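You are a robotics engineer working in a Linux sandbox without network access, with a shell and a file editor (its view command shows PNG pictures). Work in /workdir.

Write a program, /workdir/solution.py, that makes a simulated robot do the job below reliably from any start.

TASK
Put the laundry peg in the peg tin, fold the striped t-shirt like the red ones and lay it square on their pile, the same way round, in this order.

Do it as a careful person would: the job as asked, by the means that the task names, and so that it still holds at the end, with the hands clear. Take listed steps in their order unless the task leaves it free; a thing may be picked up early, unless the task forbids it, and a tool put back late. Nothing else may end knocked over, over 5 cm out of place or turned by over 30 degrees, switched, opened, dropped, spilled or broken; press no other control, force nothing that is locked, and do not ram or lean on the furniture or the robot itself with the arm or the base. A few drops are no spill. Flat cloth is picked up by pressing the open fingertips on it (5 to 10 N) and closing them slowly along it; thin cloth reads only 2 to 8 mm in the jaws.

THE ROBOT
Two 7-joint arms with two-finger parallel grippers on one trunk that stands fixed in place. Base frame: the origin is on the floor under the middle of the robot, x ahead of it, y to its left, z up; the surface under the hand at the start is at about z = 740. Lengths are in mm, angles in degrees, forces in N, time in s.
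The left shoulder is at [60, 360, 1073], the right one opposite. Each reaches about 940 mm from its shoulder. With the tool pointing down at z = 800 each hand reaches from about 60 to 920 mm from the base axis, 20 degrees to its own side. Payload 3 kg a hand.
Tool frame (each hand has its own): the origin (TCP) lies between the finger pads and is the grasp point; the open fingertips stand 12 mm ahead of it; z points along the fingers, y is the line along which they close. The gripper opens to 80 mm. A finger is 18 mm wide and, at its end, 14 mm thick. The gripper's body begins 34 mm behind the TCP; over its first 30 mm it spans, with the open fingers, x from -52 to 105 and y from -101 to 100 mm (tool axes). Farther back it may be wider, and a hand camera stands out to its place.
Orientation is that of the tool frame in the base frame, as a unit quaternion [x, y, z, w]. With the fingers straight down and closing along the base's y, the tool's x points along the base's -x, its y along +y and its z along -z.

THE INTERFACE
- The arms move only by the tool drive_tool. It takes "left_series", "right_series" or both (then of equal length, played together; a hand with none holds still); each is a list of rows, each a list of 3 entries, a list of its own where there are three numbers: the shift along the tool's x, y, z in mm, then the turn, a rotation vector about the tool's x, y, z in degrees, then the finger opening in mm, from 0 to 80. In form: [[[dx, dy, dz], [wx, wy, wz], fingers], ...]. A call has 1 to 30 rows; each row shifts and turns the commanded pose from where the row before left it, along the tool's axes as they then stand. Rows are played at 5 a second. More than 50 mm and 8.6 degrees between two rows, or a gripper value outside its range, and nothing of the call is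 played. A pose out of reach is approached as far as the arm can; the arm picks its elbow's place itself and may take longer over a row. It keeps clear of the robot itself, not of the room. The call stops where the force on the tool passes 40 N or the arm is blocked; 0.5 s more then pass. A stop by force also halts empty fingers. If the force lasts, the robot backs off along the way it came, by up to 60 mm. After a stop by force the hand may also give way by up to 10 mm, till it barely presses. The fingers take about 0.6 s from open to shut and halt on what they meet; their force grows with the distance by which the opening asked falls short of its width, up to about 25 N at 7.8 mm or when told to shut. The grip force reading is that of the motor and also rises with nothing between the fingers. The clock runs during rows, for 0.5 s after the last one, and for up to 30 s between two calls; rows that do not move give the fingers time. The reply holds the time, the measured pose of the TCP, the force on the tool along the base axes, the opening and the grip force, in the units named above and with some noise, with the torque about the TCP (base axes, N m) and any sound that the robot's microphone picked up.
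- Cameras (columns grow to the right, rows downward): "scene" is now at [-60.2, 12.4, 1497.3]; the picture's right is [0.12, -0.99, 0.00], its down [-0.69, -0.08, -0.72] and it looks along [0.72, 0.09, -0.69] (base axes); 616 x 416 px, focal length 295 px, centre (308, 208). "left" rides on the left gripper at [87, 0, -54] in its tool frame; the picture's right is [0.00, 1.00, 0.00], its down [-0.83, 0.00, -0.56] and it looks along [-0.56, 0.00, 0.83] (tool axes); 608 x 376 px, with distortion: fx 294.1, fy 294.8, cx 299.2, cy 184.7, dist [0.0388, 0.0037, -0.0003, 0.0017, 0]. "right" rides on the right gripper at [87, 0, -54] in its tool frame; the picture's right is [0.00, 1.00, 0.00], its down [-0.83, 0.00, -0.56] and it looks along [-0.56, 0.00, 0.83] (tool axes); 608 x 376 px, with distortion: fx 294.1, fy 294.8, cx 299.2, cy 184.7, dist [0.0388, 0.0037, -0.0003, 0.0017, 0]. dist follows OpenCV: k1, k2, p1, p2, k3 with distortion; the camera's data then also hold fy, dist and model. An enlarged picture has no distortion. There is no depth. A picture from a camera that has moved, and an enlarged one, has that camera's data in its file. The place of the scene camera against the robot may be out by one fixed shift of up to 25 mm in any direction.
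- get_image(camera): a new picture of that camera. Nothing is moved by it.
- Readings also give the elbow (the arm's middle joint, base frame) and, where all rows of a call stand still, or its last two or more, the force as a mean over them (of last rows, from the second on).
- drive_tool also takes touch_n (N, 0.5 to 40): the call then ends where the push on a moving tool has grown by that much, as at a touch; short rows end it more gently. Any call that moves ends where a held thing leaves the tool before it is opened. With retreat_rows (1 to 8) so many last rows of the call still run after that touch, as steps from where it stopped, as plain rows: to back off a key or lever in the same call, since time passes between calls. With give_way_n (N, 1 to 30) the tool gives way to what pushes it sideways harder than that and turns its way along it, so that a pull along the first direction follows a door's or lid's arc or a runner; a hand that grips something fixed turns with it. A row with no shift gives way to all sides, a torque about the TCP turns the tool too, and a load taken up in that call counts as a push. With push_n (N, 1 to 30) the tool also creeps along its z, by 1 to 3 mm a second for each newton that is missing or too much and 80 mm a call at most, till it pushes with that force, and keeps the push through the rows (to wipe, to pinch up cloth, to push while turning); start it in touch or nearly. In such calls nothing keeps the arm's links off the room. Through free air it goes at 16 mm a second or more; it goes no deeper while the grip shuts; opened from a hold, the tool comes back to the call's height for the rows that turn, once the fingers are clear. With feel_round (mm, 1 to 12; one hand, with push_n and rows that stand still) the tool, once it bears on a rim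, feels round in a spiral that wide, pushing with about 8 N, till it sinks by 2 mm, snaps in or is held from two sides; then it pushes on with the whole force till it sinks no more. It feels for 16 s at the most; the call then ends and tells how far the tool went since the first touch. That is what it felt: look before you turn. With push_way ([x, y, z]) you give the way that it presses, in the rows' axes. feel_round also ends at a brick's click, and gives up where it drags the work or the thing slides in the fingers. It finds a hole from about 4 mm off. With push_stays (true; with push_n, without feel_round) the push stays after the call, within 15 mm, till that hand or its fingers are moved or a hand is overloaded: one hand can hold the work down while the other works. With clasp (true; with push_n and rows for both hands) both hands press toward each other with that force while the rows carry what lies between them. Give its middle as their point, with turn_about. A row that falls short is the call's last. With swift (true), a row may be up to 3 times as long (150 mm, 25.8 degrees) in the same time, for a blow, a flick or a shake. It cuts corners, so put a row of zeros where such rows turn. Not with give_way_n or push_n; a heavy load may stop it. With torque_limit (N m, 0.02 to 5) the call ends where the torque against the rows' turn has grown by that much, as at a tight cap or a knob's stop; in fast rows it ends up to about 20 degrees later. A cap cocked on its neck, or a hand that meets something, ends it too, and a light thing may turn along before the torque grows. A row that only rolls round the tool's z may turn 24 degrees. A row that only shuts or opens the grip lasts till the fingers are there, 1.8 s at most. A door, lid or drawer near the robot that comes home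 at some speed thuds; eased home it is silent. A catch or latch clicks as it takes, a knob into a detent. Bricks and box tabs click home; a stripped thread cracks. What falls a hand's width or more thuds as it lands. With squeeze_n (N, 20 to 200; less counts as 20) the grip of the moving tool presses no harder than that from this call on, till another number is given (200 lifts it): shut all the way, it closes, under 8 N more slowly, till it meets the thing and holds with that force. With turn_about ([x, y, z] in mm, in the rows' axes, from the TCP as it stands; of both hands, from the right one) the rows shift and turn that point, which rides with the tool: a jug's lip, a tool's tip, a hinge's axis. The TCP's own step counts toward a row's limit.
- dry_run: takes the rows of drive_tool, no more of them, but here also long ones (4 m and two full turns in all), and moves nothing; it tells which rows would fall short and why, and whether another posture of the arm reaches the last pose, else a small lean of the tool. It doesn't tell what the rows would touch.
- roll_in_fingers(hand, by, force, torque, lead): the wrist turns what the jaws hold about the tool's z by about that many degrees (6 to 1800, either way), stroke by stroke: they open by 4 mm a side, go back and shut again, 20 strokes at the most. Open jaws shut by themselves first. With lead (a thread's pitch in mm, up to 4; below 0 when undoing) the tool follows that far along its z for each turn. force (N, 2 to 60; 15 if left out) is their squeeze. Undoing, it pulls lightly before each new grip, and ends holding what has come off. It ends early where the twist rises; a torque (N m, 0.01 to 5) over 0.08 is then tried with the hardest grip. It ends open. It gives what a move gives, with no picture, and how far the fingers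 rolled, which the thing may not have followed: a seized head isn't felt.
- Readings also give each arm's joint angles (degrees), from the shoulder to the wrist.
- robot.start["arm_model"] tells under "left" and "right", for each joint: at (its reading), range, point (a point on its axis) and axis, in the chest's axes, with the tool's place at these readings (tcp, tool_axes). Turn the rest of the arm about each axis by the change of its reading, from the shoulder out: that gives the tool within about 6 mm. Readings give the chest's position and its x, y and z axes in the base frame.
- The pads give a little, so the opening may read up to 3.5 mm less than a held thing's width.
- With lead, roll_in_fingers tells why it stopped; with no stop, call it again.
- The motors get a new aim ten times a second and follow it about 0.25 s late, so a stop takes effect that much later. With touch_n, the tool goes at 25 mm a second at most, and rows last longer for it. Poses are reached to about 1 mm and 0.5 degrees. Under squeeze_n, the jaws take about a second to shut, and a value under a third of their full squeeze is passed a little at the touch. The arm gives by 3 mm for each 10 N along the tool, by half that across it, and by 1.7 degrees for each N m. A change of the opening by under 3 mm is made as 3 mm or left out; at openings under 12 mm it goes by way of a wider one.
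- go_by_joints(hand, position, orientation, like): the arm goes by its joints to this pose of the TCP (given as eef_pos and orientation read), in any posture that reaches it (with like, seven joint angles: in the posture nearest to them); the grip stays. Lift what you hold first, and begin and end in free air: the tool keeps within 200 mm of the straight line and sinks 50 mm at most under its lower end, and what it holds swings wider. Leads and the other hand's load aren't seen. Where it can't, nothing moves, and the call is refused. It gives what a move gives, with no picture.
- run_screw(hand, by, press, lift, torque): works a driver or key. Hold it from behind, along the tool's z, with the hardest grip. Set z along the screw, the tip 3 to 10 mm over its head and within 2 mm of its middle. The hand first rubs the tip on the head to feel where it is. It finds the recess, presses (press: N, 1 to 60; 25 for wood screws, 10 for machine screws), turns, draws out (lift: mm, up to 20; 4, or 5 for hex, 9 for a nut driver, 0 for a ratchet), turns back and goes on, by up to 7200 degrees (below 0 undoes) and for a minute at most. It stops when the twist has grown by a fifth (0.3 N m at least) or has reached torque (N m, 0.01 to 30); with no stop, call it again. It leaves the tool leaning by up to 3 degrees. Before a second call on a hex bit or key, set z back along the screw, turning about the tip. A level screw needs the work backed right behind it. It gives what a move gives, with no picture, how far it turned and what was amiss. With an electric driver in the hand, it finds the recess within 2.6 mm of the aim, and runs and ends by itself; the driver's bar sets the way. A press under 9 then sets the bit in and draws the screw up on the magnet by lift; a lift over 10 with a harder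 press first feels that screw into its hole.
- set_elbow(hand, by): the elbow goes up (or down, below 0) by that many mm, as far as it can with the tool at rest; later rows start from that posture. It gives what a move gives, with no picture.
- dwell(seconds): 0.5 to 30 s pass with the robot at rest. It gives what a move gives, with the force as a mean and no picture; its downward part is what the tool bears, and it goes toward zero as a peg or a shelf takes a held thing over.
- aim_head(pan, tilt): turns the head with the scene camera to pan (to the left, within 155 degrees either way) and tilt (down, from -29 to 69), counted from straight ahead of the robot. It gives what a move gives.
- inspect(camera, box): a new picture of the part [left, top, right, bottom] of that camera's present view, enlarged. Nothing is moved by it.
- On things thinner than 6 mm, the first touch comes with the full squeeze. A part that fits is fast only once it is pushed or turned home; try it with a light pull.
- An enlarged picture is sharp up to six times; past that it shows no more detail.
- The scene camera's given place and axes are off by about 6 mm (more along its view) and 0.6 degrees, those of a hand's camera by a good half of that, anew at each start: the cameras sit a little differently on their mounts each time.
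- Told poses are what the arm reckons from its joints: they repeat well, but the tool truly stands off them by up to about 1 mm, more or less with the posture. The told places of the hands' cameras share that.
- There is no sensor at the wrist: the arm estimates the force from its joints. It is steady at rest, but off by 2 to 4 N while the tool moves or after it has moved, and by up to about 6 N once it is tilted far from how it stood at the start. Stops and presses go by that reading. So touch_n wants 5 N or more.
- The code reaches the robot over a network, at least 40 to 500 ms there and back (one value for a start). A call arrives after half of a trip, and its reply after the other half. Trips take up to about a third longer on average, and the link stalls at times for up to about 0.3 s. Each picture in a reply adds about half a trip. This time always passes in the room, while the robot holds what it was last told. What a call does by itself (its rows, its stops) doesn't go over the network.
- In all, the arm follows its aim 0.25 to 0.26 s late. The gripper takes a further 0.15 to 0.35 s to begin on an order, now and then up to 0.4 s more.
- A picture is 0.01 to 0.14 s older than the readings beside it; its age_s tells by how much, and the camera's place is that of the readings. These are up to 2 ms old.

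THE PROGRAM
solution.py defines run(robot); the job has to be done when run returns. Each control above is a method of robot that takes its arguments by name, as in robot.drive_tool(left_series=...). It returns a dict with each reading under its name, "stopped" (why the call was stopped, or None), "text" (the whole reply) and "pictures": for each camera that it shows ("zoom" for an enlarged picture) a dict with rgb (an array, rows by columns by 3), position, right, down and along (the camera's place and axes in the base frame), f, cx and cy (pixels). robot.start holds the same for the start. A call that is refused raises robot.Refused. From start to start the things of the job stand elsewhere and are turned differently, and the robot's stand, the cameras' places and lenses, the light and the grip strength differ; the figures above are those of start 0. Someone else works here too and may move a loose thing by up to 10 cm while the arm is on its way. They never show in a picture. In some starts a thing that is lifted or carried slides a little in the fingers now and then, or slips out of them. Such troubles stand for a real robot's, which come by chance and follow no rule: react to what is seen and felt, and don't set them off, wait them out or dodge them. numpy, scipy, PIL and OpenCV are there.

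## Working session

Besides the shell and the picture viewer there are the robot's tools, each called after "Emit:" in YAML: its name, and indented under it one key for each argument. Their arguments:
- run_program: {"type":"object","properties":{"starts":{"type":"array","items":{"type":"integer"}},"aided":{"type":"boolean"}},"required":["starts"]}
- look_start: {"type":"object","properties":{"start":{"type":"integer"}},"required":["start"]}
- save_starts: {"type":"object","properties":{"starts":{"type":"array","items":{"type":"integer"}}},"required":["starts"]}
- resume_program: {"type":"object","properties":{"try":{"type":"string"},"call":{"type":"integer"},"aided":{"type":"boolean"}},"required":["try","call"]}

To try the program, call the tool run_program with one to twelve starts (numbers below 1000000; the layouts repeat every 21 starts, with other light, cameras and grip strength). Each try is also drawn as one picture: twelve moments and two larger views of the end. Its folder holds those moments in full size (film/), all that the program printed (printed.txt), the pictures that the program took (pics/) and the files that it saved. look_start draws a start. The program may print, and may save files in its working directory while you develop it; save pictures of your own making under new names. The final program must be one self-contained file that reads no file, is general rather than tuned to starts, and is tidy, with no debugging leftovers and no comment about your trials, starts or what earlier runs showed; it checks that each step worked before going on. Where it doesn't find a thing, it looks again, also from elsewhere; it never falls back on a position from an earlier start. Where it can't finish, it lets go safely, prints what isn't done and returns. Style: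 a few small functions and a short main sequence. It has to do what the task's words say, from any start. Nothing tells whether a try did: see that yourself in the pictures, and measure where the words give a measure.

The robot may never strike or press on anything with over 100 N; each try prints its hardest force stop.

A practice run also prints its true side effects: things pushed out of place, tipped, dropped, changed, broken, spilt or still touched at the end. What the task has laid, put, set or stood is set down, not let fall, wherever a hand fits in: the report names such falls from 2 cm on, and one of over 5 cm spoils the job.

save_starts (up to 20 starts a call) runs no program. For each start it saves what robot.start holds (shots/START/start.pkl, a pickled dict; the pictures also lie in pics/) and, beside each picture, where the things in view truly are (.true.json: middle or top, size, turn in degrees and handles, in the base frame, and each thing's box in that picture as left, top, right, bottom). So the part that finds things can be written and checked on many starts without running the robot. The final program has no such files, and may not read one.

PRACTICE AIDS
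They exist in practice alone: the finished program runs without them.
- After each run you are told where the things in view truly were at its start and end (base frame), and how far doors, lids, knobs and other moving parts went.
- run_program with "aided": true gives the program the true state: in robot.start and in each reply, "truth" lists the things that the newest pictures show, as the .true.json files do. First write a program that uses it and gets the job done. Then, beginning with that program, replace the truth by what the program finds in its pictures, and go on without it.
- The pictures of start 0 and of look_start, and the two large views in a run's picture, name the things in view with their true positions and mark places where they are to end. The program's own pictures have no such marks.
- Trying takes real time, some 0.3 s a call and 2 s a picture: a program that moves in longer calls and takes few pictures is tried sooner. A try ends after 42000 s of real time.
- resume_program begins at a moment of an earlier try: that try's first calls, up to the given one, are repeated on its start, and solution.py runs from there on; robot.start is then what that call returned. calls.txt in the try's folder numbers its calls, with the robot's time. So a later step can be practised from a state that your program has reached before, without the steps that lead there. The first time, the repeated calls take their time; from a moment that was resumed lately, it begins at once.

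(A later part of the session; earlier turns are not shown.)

```bash
cd /workdir; cat src/d_job.py
```

```text
# ---------------------------------------------------------------- the table

class Table:
    """Where things are: the near edge, the tin, the pile and the free stretch between them."""

    def __init__(self, arms):
        self.tin = self.pile = self.home = None
        park(arms)
        for pan in (0, -25, 25):
            arms.turn_head(pan, 44)
            view = survey(arms)
            self.tin = self.tin or find_box(view, view.blue, *TIN)
            self.pile = self.pile or find_box(view, view.red, *FOLDED)
            if self.tin and self.pile:
                break
        else:
            raise Trouble('the tin or the pile is not in view')
        if pan:
            arms.turn_head(0, 44)
        self.edge = find_edge(view) + 35
        self.middle = self.free_middle()
        self.edge = find_edge(look_down(arms, self))

    def room(self):
        """The least and the most y at which the shirt's middle leaves room for it on both sides."""
        side = np.abs(way(self.pile.angle)) @ FOLDED[::-1] / 2
        return self.pile.centre[1] + side + 255, self.tin.centre[1] - 288

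    def free_middle(self, wish=None):
        low, high = self.room()
        wish = np.clip((low + high) / 2, -80, 0) if wish is None else wish
        return float(np.clip(wish, low, high)) if low < high else (low + high) / 2

    def height_under(self, aims, least):
        """How high things may stand where the hands come down."""
        near = [np.all(np.abs(Lie(box.centre, box.angle).own(aim.place[:2])) < [box.width / 2 + 42, box.length / 2 + 42])
                for box in (self.tin, self.pile) for aim in aims.values()]
        return 56 if any(near) else least

    @property
    def near_hand(self):
        return 'left' if self.middle > 0 else 'right'


def park(arms, wrist_clear=False):
    aims = {hand: in_air(hand, [380, 520 * SIDE[hand], 1100], 0, 80) for hand in SIDE}
    arms.travel(aims)
    arms.unwind('left', aims['left'])
    arms.unwind('right', aims['right'], *((10, WRIST_CLEAR) if wrist_clear else ()))


def part_hands(arms):
    arms.travel({hand: Aim(arms.now(hand).place + [0, 130 * SIDE[hand], 60], arms.now(hand).turn) for hand in SIDE})
    park(arms)


def aside(table, hand, opening=80):
    return in_air(hand, [470, np.clip(table.middle + 450 * SIDE[hand], -520, 520), 1020], -45 * SIDE[hand], opening)


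def survey(arms):
    picture = arms.scene([[x, y, TABLE] for x in (470, 1050) for y in (-760, 620)])
    return View(picture, (440, -800), (1080, 620), TABLE + 15, 2.5)


def look_at(arms, hand, spot, height, level, yaw=0.0, half=(220, 240), others=None):
    arms.travel({hand: looking_at(hand, spot, height, yaw), **(others or {})})
    return View(arms.picture(hand), np.subtract(spot, half), np.add(spot, half), level, 2.0 if height > 260 else 1.5)


def look_down(arms, table, height=530, level=TABLE + 5):
    """The whole free stretch from above."""
    hand = table.near_hand
    return look_at(arms, hand, (table.edge + 0.32 * height, table.middle), height, level, half=(0.6 * height, 400),
                   others={OTHER[hand]: aside(table, OTHER[hand])})


def rise(arms, hands, by=110):
    """Let go and take the hands straight up."""
    arms.move({hand: [raised(arms.now(hand), 0, min(80, arms.width(hand) + 28)), raised(arms.now(hand), by)]
               for hand in hands})


def let_go(arms, table):
    """Bring whatever is still held down on the free stretch, and open."""
    held = arms.holding()
    free = [hand for hand in SIDE if hand not in held]
    if free:
        rise(arms, free, 60)
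        arms.travel({hand: aside(table, hand) for hand in free})
    if held:
        apart = 110 * (len(held) - 1)
        spots = {hand: [table.edge + 140, table.middle + apart * SIDE[hand]] for hand in held}
        heights = (max(900, arms.now(held[0]).place[2]), TABLE + 60)
        arms.move({hand: [in_air(hand, spots[hand] + [z], -60 * SIDE[hand]) for z in heights] for hand in held})
        rise(arms, held)


# ---------------------------------------------------------------- the peg

def along(hand, box):
    """The yaw at which the fingers close across the box's length."""
    out = outward(hand, box.centre)
    return out + wrap(box.angle - out, 180)


def free_spot(view, table):
    """A place on the table that both hands reach, well clear of everything."""
    room = distance_to(view, morph(larger_things(view), cv2.MORPH_OPEN, 3))
    spots = view.points(view.x > table.edge + 45)
    reach = np.maximum(*(np.linalg.norm(spots - shoulder(hand)[:2], axis=1) + 15 * SIDE[hand] for hand in SIDE))
    return spots[np.argmax(np.minimum(view.at(room, spots), 120) - 0.05 * reach - 999 * (reach > 775))]


def grasp_peg(arms, hand, spot, floor, yaw, opening):
    grasp = in_air(hand, np.append(spot, floor + TIPS + 4), yaw, most=18)
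    arms.move({hand: raised(grasp, 35, opening)})
    arms.move({hand: grasp}, touch_n=8)
    arms.carry({hand: [raised(arms.now(hand), 0, 0), raised(grasp, 30), raised(grasp, 115)]})


def pick_peg(arms, table, hand, peg):
    """Returns False, with the peg untouched, if the fingers would land on the shirt."""
    yaw = along(hand, peg)
    for height in (290, 170):
        view = look_at(arms, hand, peg.centre, height, TABLE + 12, yaw, others={OTHER[hand]: aside(table, OTHER[hand])})
        peg = find_peg(view)
        if peg is None:
            raise Trouble('the peg is not where it was')
        yaw += wrap(peg.angle - yaw, 180)
    if view.at(distance_to(view, larger_things(view) & view.cloth), peg.centre + np.outer([-30, 30], way(peg.angle + 90))).min() < 10:
        return False
    grasp_peg(arms, hand, peg.centre, TABLE, yaw, 46)
    return True


def set_peg_down(arms, hand, spot, floor, yaw):
    aim = in_air(hand, np.append(spot, floor + TIPS + 4), yaw, most=9)
    arms.carry({hand: raised(aim, 40)})
    arms.carry({hand: aim}, touch_n=6)
    arms.move({hand: [raised(arms.now(hand), 0, arms.width(hand) + 14), raised(aim, 100)]})


def bring_peg_to_tin(arms, table):
    """Look at the tin twice on the way. The fingers may hide its far end, so its near end tells where it is."""
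    hand = 'left'
    for height in (130, 60):
        yaw = along(hand, table.tin)
        arms.carry({hand: in_air(hand, np.append(table.tin.centre - 0.4 * height * way(yaw), TABLE + 50 + height), yaw)},
                   rest=1)
        view = View(arms.picture(hand), table.tin.centre - 220, table.tin.centre + 220, TIN_RIM, 1.5)
        tin = find_box(view, view.blue, *TIN)
        if tin and tin.length > tin.width + 5:
            table.tin = Box(tin.centre + (TIN[0] - tin.length) / 2 * way(along(hand, tin)), *TIN, tin.angle)
    set_peg_down(arms, hand, table.tin.centre, TABLE + 4, along(hand, table.tin))


def peg_in_tin(arms, table):
    """Whether the peg lies in the tin. One that rests on the rim is set down anew."""
    for _ in range(3):
        view = look_at(arms, 'left', table.tin.centre, 220, TIN_RIM, along('left', table.tin))
        table.tin = find_box(view, view.blue, *TIN) or table.tin
        tin = view.hull(view.blue | (np.hypot(view.x - table.tin.centre[0], view.y - table.tin.centre[1]) < 45))
        pegs = view.blobs(morph(view.beige & tin, cv2.MORPH_OPEN, view.size(6)), 450)
        if not pegs or distance_to(view, ~tin)[pegs[0]].min() > 4.5:
            return bool(pegs)
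        peg = box_round(view.points(pegs[0]))
        grasp_peg(arms, 'left', peg.centre, TABLE + 12, along('left', peg), 32)
        bring_peg_to_tin(arms, table)
    return False


def put_peg_in_tin(arms, table):
    """Only the left hand reaches the tin: the right one brings it a peg that lies too far off."""
    for attempt in range(7):
        try:
            park(arms)
            view = survey(arms)
            peg = (find_peg(view) if attempt < 4 else None) or find_peg(look_down(arms, table))
            if peg is None and peg_in_tin(arms, table):
                return
            hand = 'left' if peg and np.linalg.norm(peg.centre - shoulder('left')[:2]) < 775 else 'right'
            if peg is None or not pick_peg(arms, table, hand, peg):
                move_shirt(arms, table, table.middle + (120 if attempt % 2 == 0 else -100))
            elif hand == 'right':
                spot = free_spot(view, table)
                arms.carry({hand: in_air(hand, np.append(spot, TABLE + 130), 60)})
                set_peg_down(arms, hand, spot, TABLE, 60)
            else:
                bring_peg_to_tin(arms, table)
                if peg_in_tin(arms, table):
                    return
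        except Trouble as trouble:
            print('peg:', trouble)
            let_go(arms, table)
    raise Trouble('the peg is not in the tin')


def move_shirt(arms, table, y):
    """Lift the shirt off whatever it covers, and let it down in a heap at this y."""
    hand, x = pinch_corner(arms, table), table.edge + 165
    places = [arms.now(hand).place + [0, 0, 200], [x, y, 1270], [x, y, TABLE + 70]]
    arms.carry({hand: [in_air(hand, place, facing(hand)) for place in places]})
    rise(arms, [hand])


# ---------------------------------------------------------------- opening the shirt

def facing(hand):
    """The yaw at which two hands hold a sheet between them, their cameras outward."""
    return -90.0 * SIDE[hand]


def pinch_at(arms, table, hand, spot, yaw, opening=32, height=10):
    aims = {hand: on_table(hand, spot, yaw)}
    arms.pinch(aims, opening, table.height_under(aims, height))


def pinch_corner(arms, table):
    """Take the shirt by the corner that sticks out at its near left. Plain cloth, near the collar, is for the left hand."""
    view = look_down(arms, table)
    clear_of_tin = np.hypot(view.x - table.tin.centre[0], view.y - table.tin.centre[1]) > 115
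    mask = view.shirt(clear_of_tin & (view.x > table.edge))
    tip = farthest_tip(view.points(mask), way(120), 36)
    hand = 'left' if abs(view.at(view.stripes(mask), tip)) < 0.5 else 'right'
    hand = hand if np.linalg.norm(tip - shoulder(hand)[:2]) < 805 else OTHER[hand]
    arms.travel({OTHER[hand]: aside(table, OTHER[hand])})
    pinch_at(arms, table, hand, tip, 30 if hand == 'right' else -60, 36, 20)
    return hand


def take_far_corner(arms, table, keeper):
    """Let the shirt hang from one hand, draw it out on the table, and pinch the trailing corner with the other."""
    hand, side, x = OTHER[keeper], SIDE[keeper], table.edge + 135
    places = [np.append(arms.now(keeper).place[:2], max(arms.now(keeper).place[2], TABLE + 145)),
              [x, table.middle - 60 * side, 1300]]
    arms.carry({keeper: [in_air(keeper, place, facing(keeper)) for place in places], hand: aside(table, hand)}, step=70)
    arms.unwind(hand, aside(table, hand), 45)
    places = [[x, table.middle - 150 * side, 1270], [x, table.middle + 270 * side, 885]]
    arms.carry({keeper: [in_air(keeper, place, facing(keeper)) for place in places]})
    view = look_at(arms, hand, (x, table.middle - 50 * side), 340, TABLE + 5, facing(hand), half=(200, 290))
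    pinch_at(arms, table, hand, farthest_tip(view.points(view.shirt(view.x > table.edge)), [0, -side], 30), facing(hand))


def sheet(table, x, height, span):
    return {hand: in_air(hand, [x, table.middle + SIDE[hand] * span / 2, TABLE + height], facing(hand)) for hand in SIDE}


def span_of(arms):
    return np.linalg.norm(arms.now('left').place - arms.now('right').place)


def hang_taut(arms, table):
    """Lift the shirt with both hands, draw it taut and see how it hangs."""
    x, height = table.edge + 150, 475
    aims = sheet(table, x, height, max(span_of(arms) - 5, 270))
    arms.carry({hand: [raised(arms.now(hand), 70), aim] for hand, aim in aims.items()})
    arms.carry(sheet(table, x, height, 560), step=10, touch_n=5)
    span = span_of(arms)
    low, high = (TABLE, table.middle - span / 2 - 100), (TABLE + height - 20, table.middle + span / 2 + 100)
    picture = arms.scene([[x, y, z] for z in (low[0], high[0] + 60) for y in (low[1], high[1])])
    return Hang(View(picture, low, high, x, 2.5, upright=True), arms.now('left').place, span)


TAKES = [('hem', (148, 7), (0.7, -0.7), 0),             # places on the rim to move a hand to: the part, its (u, v),
         ('sleeve', (186, 358), (0.57, 0.82), 0),       # the way out of the cloth, and how much worse it serves
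         ('sleeve', (140, 384), (0.43, 0.9), 30),
         ('sleeve', (100, 399), (0.36, 0.93), 70)]


def nearest_grip(own):
    """Which part of the shirt this (u, v) is nearest to, on which side, and how near."""
    side = np.sign(own[0]) or 1.0
    gaps = {part: np.linalg.norm(own * [side, 1] - grip) for part, grip in GRIPS.items()}
    part = min(gaps, key=gaps.get)
    return part, side, gaps[part]


def hangs_by_one_side(hang):
    """Whether the left hand has a sleeve, and the right one the hem corner on the same side."""
    parts, sides, gaps = zip(*map(nearest_grip, hang.ends))
    near = [gap < 80 or (abs(u) > 75 and v > 360) for gap, (u, v) in zip(gaps, hang.ends)]
    return hang.misfit < MISFIT and parts == tuple(PARTS.values()) and sides[0] == sides[1] and all(near)


def next_grip(hang):
    """The hand that keeps its hold, and the free-hanging (s, d) for the other, with the way out of the cloth there."""
    options = []
    ring = 20 * way(np.arange(0, 360, 45)).T
    for keeper, at in (('left', 0), ('right', hang.span)):
        kept, kept_side, gap = nearest_grip(hang.grips[keeper])
        for (part, own, out, worse), side in ((take, side) for take in TAKES for side in (1, -1)):
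            place, beyond = (hang.place((own + mm * np.array(out)) * [side, 1]) for mm in (0, 20))
            if place[1] > 130 and abs(place[0] - at) > 130 and hang.layers(place + ring).max() < 2:
                diagonal = int(side != kept_side)
                changes_left = 2 if part == kept else diagonal if kept == PARTS[keeper] else 4 - diagonal
                cost = worse + (gap if kept == 'hem' else 30 + 3 * gap) + 150 * changes_left
                options.append((cost, keeper, place, beyond - place))
    return min(options, key=lambda option: option[0])[1:] if options else None


def regrip(arms, table, hang, keeper, place, out):
    """Lay the hanging part on the table, trailing toward the robot, and move one hand to this place on it."""
    hand, span = OTHER[keeper], hang.span - 25
    x = min(table.edge + max(hang.depth, place[1] + 30), *(farthest_x(h, table.middle + SIDE[h] * span / 2, 860) for h in SIDE))
    start, end = sheet(table, x - hang.depth - 25, hang.depth + 25, span), sheet(table, x, 85, span)
    arms.carry({h: [start[h], end[h]] for h in SIDE})
    rise(arms, [hand], 60)
    expected = np.array([x + 45 - place[1], table.middle + span * (0.5 - place[0] / hang.span)])
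    if np.linalg.norm(expected - end[keeper].place[:2]) < 250:          # the keeper's wrist makes room
        arms.carry({keeper: leaning_out(keeper, end[keeper].place, upright(facing(keeper), 20, facing(keeper)))})
    view = look_at(arms, hand, (table.edge + 110, expected[1]), 340, TABLE + 5, facing(hand), half=(190, 260))
< truncated lines 313-414 >
...n PARTS.items():
        lie = lies[part]
        u, v = GRIPS[part] + [JAW / 2, 0]
        if part == 'sleeve':
            own = lie.own(points)
            v = min(v + 4, own[np.abs(own[:, 0] - u) < 5, 1].max(initial=v) - 15)
        x, y = lie.place([u, v])
        aims[hand] = on_table(hand, [min(x, farthest_x(hand, y, 835)), y], facing(hand) + lie.angle - 90)
        inward[hand] = -lie.axes[0]
    arms.pinch(aims, JAW, table.height_under(aims, 10), inward)
    return {hand: lies[part].own(arms.now(hand).place[:2])[0] for hand, part in PARTS.items()}


def fold_far_side(arms, lie):
    """The edge is drawn a little longer on its way, so that it lands smooth."""
    u = {hand: lie.own(arms.now(hand).place[:2])[0] for hand in SIDE}
    sleeve = max(u['left'], (u['left'] + GRIPS['sleeve'][0]) / 2), 14 + min(339, span_of(arms) + 32)
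    fold_side(arms, lie, {'left': sleeve, 'right': (u['right'], 14)}, 1)


def lies_true(points, lie, lies):
    """Whether the far corners and the collar are where the near crease says they should be."""
    hem, sleeve = (lie.own(lies[part].place(corner)) - corner for part, corner in CORNERS.items())
    return np.all(np.abs([*hem, *(sleeve + [9, 10]), neck_offset(lie.own(points))]) < [30, 35, 36, 50, 22])


def fold_sides(arms, table):
    """Turn the shirt over till it lies flat on its front, and fold both sides in."""
    uneven, pinched = 0, None
    while True:
        hang, changes = hold_one_side(arms, table)
        exact = changes == 0 and max(nearest_grip(own)[2] for own in hang.ends) < 50
        estimate = {hand: np.clip(abs(hang.grips[hand][0]), 120, CORNERS[part][0] - 20) for hand, part in PARTS.items()}
        try:
            guess = lay_across(arms, table, pinched if exact else estimate)
            view = look_down(arms, table)
            mask = view.shirt()
            points = view.points(mask)
            lies = {part: corner_lie(points, guess, part) for part in CORNERS}
            flat = flatness(view, mask, lies)
            uneven += int(flat < 0.6) + 2 * int(flat < 0.22)
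            if uneven > 2:              # it is twisted in itself: let it hang from one corner again
                uneven = 0
                continue
            lie, crooked = near_crease(points, guess)
            pinched = pinch_far_side(arms, table, points, lies)
            if exact and hang.front and flat > 0.6 and crooked < 16 and lies_true(points, lie, lies):
                return fold_far_side(arms, lie)
        except Slip:
            free_empty_hands(arms)


def pinch_right_end(arms, table, points, box, far, pose, inset, height):
    """Take both corners of the folded shirt's right end, this far in. Returns where each hand then is."""
    lie, spots = Lie(box.centre, box.angle), {}
    u, v = lie.own(points).T
    middle = lie.own(middle_at(points, box, 30 - box.length / 2))[0]
    for hand, across in ((far, APART / 2), (OTHER[far], -APART / 2)):
        end = v[np.abs(u - middle - 0.9 * across) < 14].min(initial=25 - box.length / 2)
        spots[hand] = lie.place([middle + across, end + inset])
    opening = inset + 15
    aims = pose({hand: np.append(spot - opening / 2 * lie.axes[1], TABLE + TIPS) for hand, spot in spots.items()})
    park(arms, wrist_clear=far == 'left')
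    arms.travel({hand: [aside(table, hand), Aim(aim.place + [0, 130 * SIDE[hand], 130], aim.turn)] for hand, aim in aims.items()})
    arms.pinch(aims, opening, table.height_under(aims, height), dict.fromkeys(SIDE, lie.axes[1]))
    return spots


def fold_in_half(arms, table):
    """Fold the hem half of the strip onto the collar half."""
    view = look_down(arms, table, 480, TABLE + 8)
    points = view.points(view.shirt())
    strip = outline_of(points, 90)
    if strip.length < 385 or abs(strip.width - FOLDED[1]) > 25 or bulge(points, strip) > 18:
        raise Trouble('the sides are not folded neatly')
    spots = pinch_right_end(arms, table, points, strip, 'right', side_by_side, 30, 13)
    leftward = unit(middle_at(points, strip, strip.length / 2 - 90) - middle_at(points, strip, 30 - strip.length / 2))
    crease = strip.centre + (strip.length / 2 - FOLDED[0] + 21) * leftward          # it will roll out a little when lifted
    reaches = {hand: (crease - spot) @ leftward * leftward for hand, spot in spots.items()}
    fold_over(arms, {hand: spots[hand] + reaches[hand] for hand in SIDE}, reaches, dict.fromkeys(SIDE, 22),
              lambda places, _: side_by_side(places))


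# ---------------------------------------------------------------- stacking

def look_at_pile(arms, table, level):
    return look_at(arms, 'right', table.pile.centre, 400, level, half=(260, 280), others={'left': aside(table, 'left')})


def find_pile(arms, table, covered=False):
    """See where the pile stands now; its angle is the heading of its collar end. Where it first stood is its home."""
    for _ in range(2):
        view = look_at_pile(arms, table, TABLE + (44 if covered else 34))
        box = find_box(view, view.footprint(view.red | (covered and view.cloth), 24), *FOLDED)
        if box:
            collar = table.pile.angle + wrap(box.angle - table.pile.angle, 90) if table.home else collar_heading(view, box)
            shortfall = 0 if covered else (FOLDED[0] - box.length) / 2 + 2
            table.pile = Box(box.centre + shortfall * way(wrap(collar, 180)), *FOLDED, collar)
            table.home = table.home or table.pile
            return table.pile
        park(arms)
        view = survey(arms)
        box = find_box(view, view.red | (covered and view.cloth & view.top), *FOLDED)
        table.pile = table.pile._replace(centre=(box or table.pile).centre)
    raise Trouble('the pile is not in view')


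def slide(arms, start, end):
    """Press the right hand's open fingertips on the pile, and draw it from one aim toward the other."""
    arms.travel({'right': [raised(start, PILE_TOP - TABLE + z, 80) for z in (100, 30, 4)]})
    try:
        for _ in range(5):
            arms.move({'right': [arms.now('right')] * 5}, push_n=9)
            if arms.readings['right_contact_force'][2] > 4.5:
                break
        arms.move({'right': [arms.now('right')] * 3}, push_n=16)
        arms.move({'right': raised(end, arms.now('right').place[2] - end.place[2])}, step=14, push_n=16)
    except Trouble as trouble:
        print('pile:', trouble)
    rise(arms, ['right'])


def draw_pile(arms, table, spot):
    for _ in range(4):
        start = on_table('right', table.pile.centre, wrap(table.pile.angle, 180))
        slide(arms, start, on_table('right', spot, 10))
        end = arms.now('right')
        turned = (end.turn * start.turn.inv()).as_rotvec(degrees=True)[2]
        table.pile = table.pile._replace(centre=end.place[:2], angle=table.pile.angle + turned)
        if np.linalg.norm(find_pile(arms, table).centre - spot) < 35:
            return
    raise Trouble('the pile does not follow the hand')


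def make_room(arms, table):
    """Draw the pile aside if it stands where the shirt is to be folded."""
    find_pile(arms, table)
    low, high = table.room()
    middle = min(high, -80)
    if low > min(high + 10, -40):
        x, y = table.home.centre
        draw_pile(arms, table, np.array([x, min(y, middle - 380)]))
    table.middle = table.free_middle()


def push_pile(arms, pile, side, distance, turn):
    """Push the pile along an arc with both fingertips at its foot; side is the push's heading against the pile's."""
    def pile_at(done):
        angle = turn * done / distance
        return pile._replace(centre=pile.centre + done * way(pile.angle + side + angle / 2), angle=pile.angle + angle)

    def aim(done, back, up=0):
        toward = pile_at(done).angle + side
        spot = pile_at(done).centre - (FOLDED[int(side % 180 != 0)] / 2 + 12 + back) * way(toward)
        return Aim(np.append(spot, TABLE + 20 + up), upright(toward, 18, toward), 80)
    arms.travel({'right': [Aim(aim(0, 30, 150).place, upright(45)), aim(0, 30, 120), aim(0, 30, 50)]})
    if not arms.move({'right': aim(0, 28)}, touch_n=12):
        arms.move({'right': [aim(0, 5), aim(distance, 0)]}, step=12, touch_n=15)
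    done = min(np.linspace(0, distance, 60), key=lambda d: np.linalg.norm(aim(d, 0).place[:2] - arms.now('right').place[:2]))
    arms.travel({'right': [aim(done, 30, 10), aim(done, 35, 120), Aim(aim(done, 35, 150).place, upright(45))]})
    return pile_at(done)


def push_pile_home(arms, table, covered):
    """Push the pile back to its place: once from its side and once from its end, which share the turn."""
    for _ in range(3):
        pile, home = table.pile, table.home
        turn, share = wrap(home.angle - pile.angle), 0.5
        if np.linalg.norm(home.centre - pile.centre) < 30 and abs(turn) < 18:
            return
        for _ in range(6):
            ways = way(pile.angle + np.array([share * turn / 2 - 90, (1 + share) * turn / 2]))
            across, ahead = np.linalg.solve(ways, home.centre - pile.centre)
            share = abs(across) / (abs(across) + abs(ahead) + 1)
        for side, distance, part in ((-90, across, share), (0, ahead, 1 - share)):
            if abs(distance) > 12:
                table.pile = push_pile(arms, table.pile, side + 180 * (distance < 0), abs(distance), part * turn)
        park(arms)
        find_pile(arms, table, covered)
    raise Trouble('the pile is not back in its place')


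def carry_to_pile(arms, table, points):
    """Lift the folded shirt by its crease, turn its collar half the pile's way and draw it down onto the pile."""
    packet, pile = outline_of(points, 90), table.pile
    far, inset = 'left' if abs(wrap(pile.angle)) < 90 else 'right', 26
    spots = pinch_right_end(arms, table, points, packet, far, lambda places: along_crease(far, places), inset, 19)
    start, axis = (spots['left'] + spots['right']) / 2, heading(spots[far] - spots[OTHER[far]])
    end, hang = Lie(pile.centre, pile.angle).place([-4, inset - 13 - packet.length / 2]), packet.length - inset
    top, turn = end + (hang + 35) * way(pile.angle), wrap(pile.angle + 92 - axis)

    def aims(middle, turned, z, lean=0, opening=None):
        half = APART / 2 * way(axis + turned * turn)
        places = {far: np.append(middle + half, z + TIPS), OTHER[far]: np.append(middle - half, z + TIPS)}
        return along_crease(far, places, lean, opening)

    def over(run, up, lean, opening=None):
        return aims(end + run * way(pile.angle), 1, PILE_TOP + up, lean, opening)
    arms.carry(in_turn(aims(start + [0, 30], 0, TABLE + 100), aims(start + [0, 30], 0.25, TABLE + 195),
                       aims(0.75 * start + 0.25 * top, 0.55, PILE_TOP + hang + 30, 10), over(hang + 35, hang + 27, 30)),
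               step=30, rest=3)
    arms.carry(in_turn(over(hang - 8, hang - 20, 28), over(hang / 2, hang / 2 - 8, 22), over(35, 36, 20), over(0, 18, 20)), step=28)
    gap = 20 + max(map(arms.width, SIDE))
    arms.move(in_turn(*[over(-9, 17, 20, gap)] * 3, over(-24, 60, 20), over(-30, 130, 0)), step=35)
    part_hands(arms)


def check_fold(arms, table):
    """The outline of the folded shirt, if it is neat."""
    view = look_down(arms, table, 400, TABLE + 16)
    points = view.points(view.shirt())
    packet = outline_of(points, 90)
    if abs(packet.length - FOLDED[0] + 15) > 30 or abs(packet.width - FOLDED[1]) > 27 or bulge(points, packet) > 20:
        raise Trouble('the shirt is not folded neatly')
    return packet


def lay_on_pile(arms, table):
    """The pile is first drawn to where both hands reach it."""
    packet = check_fold(arms, table)
    spot = np.array([min(table.edge + 122, 650), min(-240, packet.centre[1] - packet.length / 2 - 175)])
    if np.linalg.norm(find_pile(arms, table).centre - spot) > 35 or abs(wrap(table.pile.angle - 10, 180)) > 15:
        draw_pile(arms, table, spot)
    view = look_at(arms, 'left', packet.centre, 400, TABLE + 22, others={'right': aside(table, 'right')})
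    carry_to_pile(arms, table, view.points(view.shirt()))


def packet_on_pile(arms, table):
    """The points that the folded shirt covers."""
    view = look_at_pile(arms, table, PILE_TOP + 14)
    return view.points(view.footprint(view.shirt(), 12))


def tuck_in(arms, lie, side, row, edge, line):
    """Push one side of the folded shirt from this edge back to the line, with the fingertips just above the pile."""
    def aim(u, up=0):
        return Aim(np.append(lie.place([side * (u + 9), row]), PILE_TOP + TIPS + 3 + up), upright(wrap(lie.angle, 180) + 90), 30)
    arms.travel({'right': [aim(edge + 18, 120), aim(edge + 18, 20)]})
    arms.move({'right': [aim(edge + 18), aim(line - 13), aim(line - 13), aim(edge + 15)]}, step=14)      # it springs back
    arms.travel({'right': aim(edge + 15, 120)})


def square_up(arms, table):
    """Tuck in what sticks out at the folded shirt's sides. Returns whether it then lies square on the pile."""
    lie = Lie(table.pile.centre, table.pile.angle)
    points, before = packet_on_pile(arms, table), {1: 48, -1: 48}
    for _ in range(4):
        side, row, edge, line = sticking_out(lie.own(points))
        if lies_within(points, table.pile, 16, 10) or not 11 < edge - line < before[side] - 3:
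            break
        tuck_in(arms, lie, side, row, edge, line)
        points, before[side] = packet_on_pile(arms, table), edge - line
    return lies_within(points, table.pile, 26, 15)


def covers_pile(arms, table):
    view = look_at_pile(arms, table, PILE_TOP)
    own = Lie(table.pile.centre, table.pile.angle).own(view.points(morph(view.cloth, cv2.MORPH_OPEN, view.size(10))))
    return np.all(np.abs(own) < np.add(FOLDED[::-1], 60) / 2, axis=1).sum() * view.res ** 2 > 600


def with_second_try(step, arms, table):
    """A pinch that misses leaves the folds as they are, so the step can begin again."""
    try:
        step(arms, table)
    except Miss:
        rise(arms, SIDE)
        part_hands(arms)
        step(arms, table)


def fold_and_stack(arms, table):
    done = covered = False
    while not done and not arms.late(400 if covered else 100):
        try:
            if covered:
                move_shirt(arms, table, table.middle + 80)
            make_room(arms, table)
            fold_sides(arms, table)
            with_second_try(fold_in_half, arms, table)
            with_second_try(lay_on_pile, arms, table)
            done = square_up(arms, table)
        except Trouble as trouble:
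            print('shirt:', trouble)
            let_go(arms, table)
        covered = done or covers_pile(arms, table)
    if table.home:
        push_pile_home(arms, table, covered)
    if not done:
        raise Trouble('the shirt does not lie neatly folded on the pile')


def run(robot):
    arms = Arms(robot)
    try:
        table = Table(arms)
        put_peg_in_tin(arms, table)
        fold_and_stack(arms, table)
    except Trouble as trouble:
        print('Not done:', trouble)
    park(arms)
```

```bash
cd /workdir; cat src/c_move.py; cat dev/t_neck.py; ls dev; cat dev/x.py
```

```text
# ---------------------------------------------------------------- moving

Aim = namedtuple('Aim', 'place turn opening', defaults=[None])


def shoulder(hand):
    return np.array([60.0, 360.0 * SIDE[hand], 1073.0])


def outward(hand, place):
    return heading(np.asarray(place)[:2] - shoulder(hand)[:2])


def tilt(lean, toward):
    return Rotation.from_rotvec(lean * np.append(way(toward - 90), 0), degrees=True)


def upright(yaw, lean=0.0, toward=0.0):
    """Fingers down and closing across the heading yaw, then leant with their tips toward another heading."""
    return tilt(lean, toward) * Rotation.from_euler('z', yaw, degrees=True) * Rotation.from_quat([0, 1, 0, 0])


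def stretch(hand, aim):
    """How far the wrist is from the shoulder; the arm is straight at about 715."""
    fingers = aim.turn.apply([0, 0, 1])
    d = aim.place - 207 * fingers - shoulder(hand)
    return np.hypot(d @ fingers, np.linalg.norm(d - (d @ fingers) * fingers) - 88)


def first_in_reach(hand, aims, limit):
    aims = list(aims)
    return next((a for a in aims if stretch(hand, a) < limit), None) or min(aims, key=lambda a: stretch(hand, a))


def in_air(hand, place, yaw, opening=None, most=75):
    """The hand at this place, leaning outward no more than the reach asks for."""
    place = np.array(place, float)
    return first_in_reach(hand, (Aim(place, upright(yaw, lean, outward(hand, place)), opening)
                                 for lean in range(0, most + 1, 3)), 690)


def on_table(hand, spot, yaw):
    """The hand with both fingertips level on the table: it turns off the yaw asked if leaning isn't enough."""
    place, out = np.append(spot, TABLE + TIPS), outward(hand, spot)
    yaws = [out + np.clip(wrap(yaw - out), -limit, limit) for limit in range(180, -1, -10)]
    return first_in_reach(hand, (Aim(place, upright(yaw, lean, yaw + np.clip(wrap(out - yaw), -10, 10)))
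                                 for yaw in yaws for lean in range(0, 21, 2)), 704)


def leaning_out(hand, place, turn, least=0.0, opening=None):
    """The hand at this place and turned like this, then leant outward as far as the reach asks for."""
    return first_in_reach(hand, (Aim(place, tilt(lean, outward(hand, place)) * turn, opening)
                                 for lean in np.arange(least, 76, 2)), 702)


def side_by_side(places):
    """Both hands close together, the right one farther out, leaning so that their wrists keep clear of each other."""
    left, right = places['left'], places['right']
    axis, duck, dodge = heading(right - left), np.clip((left[2] - 830) / 5, 0, 15), np.clip((left[1] + 40) / 130, 0, 1)
    near = leaning_out('left', left, upright(axis - 30, 20, axis - 30), duck)
    far = [Aim(right, upright(axis, lean, axis)) for lean in range(-20, 0, 2)] + [leaning_out('right', right, upright(axis))]
    return {'right': first_in_reach('right', far, 702),
            'left': near._replace(turn=tilt(-20 * dodge, 90) * tilt(5 * dodge, 0) * near.turn)}


def along_crease(far, places, lean=0.0, opening=None):
    """Both hands square to the crease between them and leaning about it, with their cameras outward."""
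    axis = heading(places[far] - places[OTHER[far]])
    turns = {far: upright(axis + 180), OTHER[far]: upright(axis, 23, axis)}
    return {hand: leaning_out(hand, place, tilt(lean, axis - 90) * turns[hand], 0, opening) for hand, place in places.items()}


def farthest_x(hand, y, radius):
    return shoulder(hand)[0] + np.sqrt(radius ** 2 - (y - shoulder(hand)[1]) ** 2)


def raised(aim, by, opening=None):
    return Aim(aim.place + [0, 0, by], aim.turn, opening)


def looking_at(hand, spot, height, yaw=0.0):
    """The hand with its camera this high over the table and looking down at the spot."""
    def aim(lean):
        turn = upright(yaw, -lean, yaw)
        ray = turn.apply([-0.40, 0, 0.92])
        return Aim(np.append(spot, TABLE) + ray * height / ray[2] - turn.apply(CAMERA), turn, 80)
    return first_in_reach(hand, map(aim, np.arange(min(15, (height - 170) / 20), -31, -3)), 690)


def between(start, end, step):
    """The aims of the hands, row by row, on their straight way from start to end."""
    shift = {hand: end[hand].place - start[hand].place for hand in end}
    turn = {hand: (start[hand].turn.inv() * end[hand].turn).as_rotvec(degrees=True) for hand in end}
    swing = 17.0 if step > 50 else 8.4
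    count = int(max(max(np.linalg.norm(shift[hand]) / step, np.linalg.norm(turn[hand]) / swing) for hand in end)) + 1
    return [{hand: Aim(start[hand].place + share * shift[hand],
                       start[hand].turn * Rotation.from_rotvec(share * turn[hand], degrees=True), end[hand].opening)
             for hand in end} for share in np.arange(1, count + 1) / count]


class Arms:
    def __init__(self, robot):
        self.robot, self.readings = robot, dict(robot.start)
        self.opening = {hand: 80.0 for hand in SIDE}
        self.camera = robot.start['pictures']['scene']
        self.newest = 'left'           # the hand that pinched last

    def call(self, control, **arguments):
        reply = getattr(self.robot, control)(**arguments)
        self.readings.update(reply)
        return reply

    def now(self, hand):
        return Aim(np.array(self.readings[hand + '_eef_pos']), Rotation.from_quat(self.readings[hand + '_orientation']))

    def width(self, hand):
        return self.readings[hand + '_width']

    def holds(self, hand):
        return self.opening[hand] == 0 and self.width(hand) > 0.9 and self.readings[hand + '_grasp_force'] > 1.2

    def late(self, needed=0):
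        return self.readings['time_s'] + needed > PATIENCE

    def holding(self):
        return [hand for hand in SIDE if self.holds(hand)]

    def play(self, stations, **options):
        """One call that takes the hands to these stations, a row for each. Returns why it was stopped, if it was."""
        series = {}
        for hand in stations[0]:
            aims = [self.now(hand)] + [station[hand] for station in stations]
            series[hand + '_series'] = [[at.turn.inv().apply(to.place - at.place).tolist(),
                                         (at.turn.inv() * to.turn).as_rotvec(degrees=True).tolist(), to.opening]
                                        for at, to in zip(aims, aims[1:])]
        return self.call('drive_tool', **series, **options)['stopped']

    def move(self, paths, step=47.0, rest=0, **options):
        """Take the hands together through their aims. Returns whether a touch that was asked for ended it."""
        paths = {hand: [path] if isinstance(path, Aim) else path for hand, path in paths.items()}
        todo = [{hand: self.now(hand) for hand in paths}]
        for leg in range(max(map(len, paths.values())) + rest):
            aims = {hand: path[min(leg, len(path) - 1)] for hand, path in paths.items()}
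            self.opening.update({hand: float(aim.opening) for hand, aim in aims.items() if aim.opening is not None})
            todo += between(todo[-1], {hand: aim._replace(opening=self.opening[hand]) for hand, aim in aims.items()}, step)
        if step > 50:
            options['swift'] = True
        del todo[0]
        while todo:
            stopped = self.play((between({h: self.now(h) for h in paths}, todo[0], step) + todo[1:])[:30], **options)
            if stopped and 'touch_n' in options and 'asked' in stopped:
                return True
            if stopped:
                raise (Slip if 'held thing left' in stopped else Trouble)(stopped)
            gaps = [sum(np.linalg.norm(aims[h].place - self.now(h).place) for h in paths) for aims in todo[:30]]
            cut_short = len(paths) > 1 and 'push_n' not in options and gaps[-1] > 14      # one arm waited for the other
            del todo[:np.argmin(gaps) + 1 if cut_short else 30]
        return False

    def travel(self, paths):
        """A brisk move through free air."""
        self.move(paths, step=95.0, rest=1)

    def carry(self, paths, **options):
        """A move that checks that every hand that was shut still holds something afterwards."""
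        touched = self.move(paths, **options)
        if any(self.opening[hand] == 0 and not self.holds(hand) for hand in paths):
            raise Slip('it slipped out of the fingers')
        return touched

    def pinch(self, aims, opening, height, inward=None):
        """Press the open fingertips on cloth that is this high at most, and shut them along it.

        At an edge, the finger that is farther inward stays where it is. A hand that misses tries once more.
        """
        inward = {hand: np.append(inward[hand] if inward else (0, 0), 0) for hand in aims}
        for approach in ((65, 65, 25, 0), (20, 20, 0)):
            self.move({hand: [raised(aim, height + z, opening) for z in approach] for hand, aim in aims.items()},
                      step=95, squeeze_n=200)
            paths = {hand: [self.now(hand)] * (3 + int(height / 2.6)) for hand in aims}
            self.move({hand: path + [Aim(path[0].place + opening / 2 * inward[hand], path[0].turn, 0)]
                       for hand, path in paths.items()}, push_n=7)
            weak = [hand for hand in aims if self.readings[hand + '_grasp_force'] < 15]
            if weak:                    # the slow closing has halted on the first fold
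                self.move({hand: self.now(hand) for hand in weak}, squeeze_n=20)
            self.newest = list(aims)[-1]
            aims = {hand: aim._replace(place=aim.place + 4 * inward[hand]) for hand, aim in aims.items() if not self.holds(hand)}
            opening += 10
            if not aims:
                return
        raise Miss('the fingers took no cloth')

    def unwind(self, hand, aim, slack=25, posture=ELBOW_UP):
        """Go there in this posture, if the elbow has drifted from it by more than the slack."""
        if np.abs(np.subtract(self.readings[hand + '_joint angles'], posture)[2:5:2]).max() > slack:
            try:
                self.call('go_by_joints', hand=hand, position=aim.place.tolist(), orientation=aim.turn.as_quat().tolist(),
                          like=posture)
            except self.robot.Refused:
                pass

    def picture(self, camera):
        return self.call('get_image', camera=camera)['pictures'][camera]

    def turn_head(self, pan, tilt):
        self.call('aim_head', pan=pan, tilt=tilt)
        self.camera = self.picture('scene')

    def scene(self, corners):
        """The scene camera's enlarged picture of the room between these points."""
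        col, row = project(self.camera, corners)
        rows, cols = self.camera['rgb'].shape[:2]
        box = np.clip([col.min(), row.min(), col.max(), row.max()], 0, [cols, rows] * 2)
        return self.call('inspect', camera='scene', box=box.astype(int).tolist())['pictures']['zoom']


import sys,glob,json; sys.path.insert(0,'/workdir/dev')
from t_fin import *
def neck(own,half):
    top, across = own[own[:, 1] > YOKE, ::-1], np.arange(-half, half+2, 4.0)
    shape = np.interp(np.abs(across), [0, 30, 45, 147], [416, 418, 424, 385])
    def misfit(shift):
        gaps = side_edge(top, across + shift, 1) - shape
        return np.abs(gaps - np.polyval(np.polyfit(across, gaps, 1), across)).mean()
    return min(range(-40, 41, 4), key=misfit)
def seam(view,mask,box):
    lie=Lie(box.centre,box.angle)
    dark=np.maximum(0,blur(view.light,7)-blur(view.light,1.5))*morph(mask,cv2.MORPH_ERODE,view.size(8))
    u=np.arange(-36,37,3.); best=[]
    for s in range(-44,45,2):
        best.append((max(view.at(dark,lie.place(np.stack([u+s,box.length/2-d+0.017*u*u+t*u],-1))).mean() for d in range(26,50,2) for t in(-.2,-.1,0,.1,.2)),s))
    return max(best)[1]
ims,labs=[],[]
for d in sorted(glob.glob('runs/04[056]_*')):
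    if d[-3:] in('243','247','271'): continue
    F=[f for f in sorted(glob.glob(d+'/pics/*right.png'))]
    for f in F[-2:-1]:
        p=load(f); c=centre_of(p,796); view=View(p,c-[260,280],c+[260,280],PILE_TOP+14,2.0)
        mask=view.footprint(view.shirt(),12); pts=view.points(mask); pk=outline_of(pts,10); lie=Lie(pk.centre,pk.angle)
        own=lie.own(pts)+[0,LENGTH-pk.length/2]
        r=[neck(own,h) for h in(48,56,70)]+[seam(view,mask,pk)]
        print(d[-3:],r)
        R=150; v,u=np.meshgrid(np.arange(R,-20,-.8),np.arange(-R+20,R-20,.8),indexing='ij'); col,row=project(p,np.dstack([lie.place(np.stack([u,v],-1)),np.full(u.shape,796)]))
        im=cv2.remap(p['rgb'],col.astype(np.float32),row.astype(np.float32),cv2.INTER_CUBIC)[...,::-1].copy()
        for x,colr,y in((0,(0,255,255),200),(r[1],(0,0,255),40),(r[3],(0,200,0),110)): cv2.line(im,(int((R-20+x)/.8),y-35),(int((R-20+x)/.8),y),colr,2)
        ims.append(im); labs.append(d[-3:]+' '+str(r[1])+' '+str(r[3]))
mont(ims,'/workdir/pics/m.png',6,325,212,labs)
base.py
build.sh
e1.py
e10.py
e11.py
e2.py
e3.py
e4.py
e5.py
e6.py
e7.py
e8.py
e9.py
fake.py
fk.py
grips.py
kin.py
lays.py
mont.py
names.py
short.py
story.py
t_101.py
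t_all.py
t_ang.py
t_bias.py
t_carry.py
t_cast.py
t_chk.py
t_cmp.py
t_col.py
t_dir.py
t_end.py
t_exp.py
t_far.py
t_fin.py
t_fit.py
t_gap.py
t_hang.py
t_hang2.py
t_hangfin.py
t_kin.py
t_last.py
t_lay.py
t_lean.py
t_mask.py
t_neck.py
t_one.py
t_origami.py
t_peg.py
t_pegreg.py
t_pics.py
t_pile.py
t_pile2.py
t_pin.py
t_pk.py
t_place.py
t_rb.py
t_regrip.py
t_res.py
t_rim.py
t_scene.py
t_seq.py
t_sl.py
t_slip.py
t_spot.py
t_sq.py
t_stage.py
t_strip.py
t_strip2.py
t_tin.py
t_true.py
t_weak.py
t_wood.py
wrap.py
x.py
x2.py
x3.py
x4.py
x5.py
x6.py

import os, time
REAL = 14500
_fold_in_half = fold_in_half
def fold_in_half(*a):
    global REAL
    REAL = max(REAL, min(18000, time.time() - _T0 + 4800))
    return _fold_in_half(*a)
_fold_and_stack = fold_and_stack
def fold_and_stack(arms, table):
    _fold_and_stack(arms, table)
    print('JOB DONE at', _S['t'], np.round(np.hstack(table.home)))
    packet_on_pile(arms, table)
```

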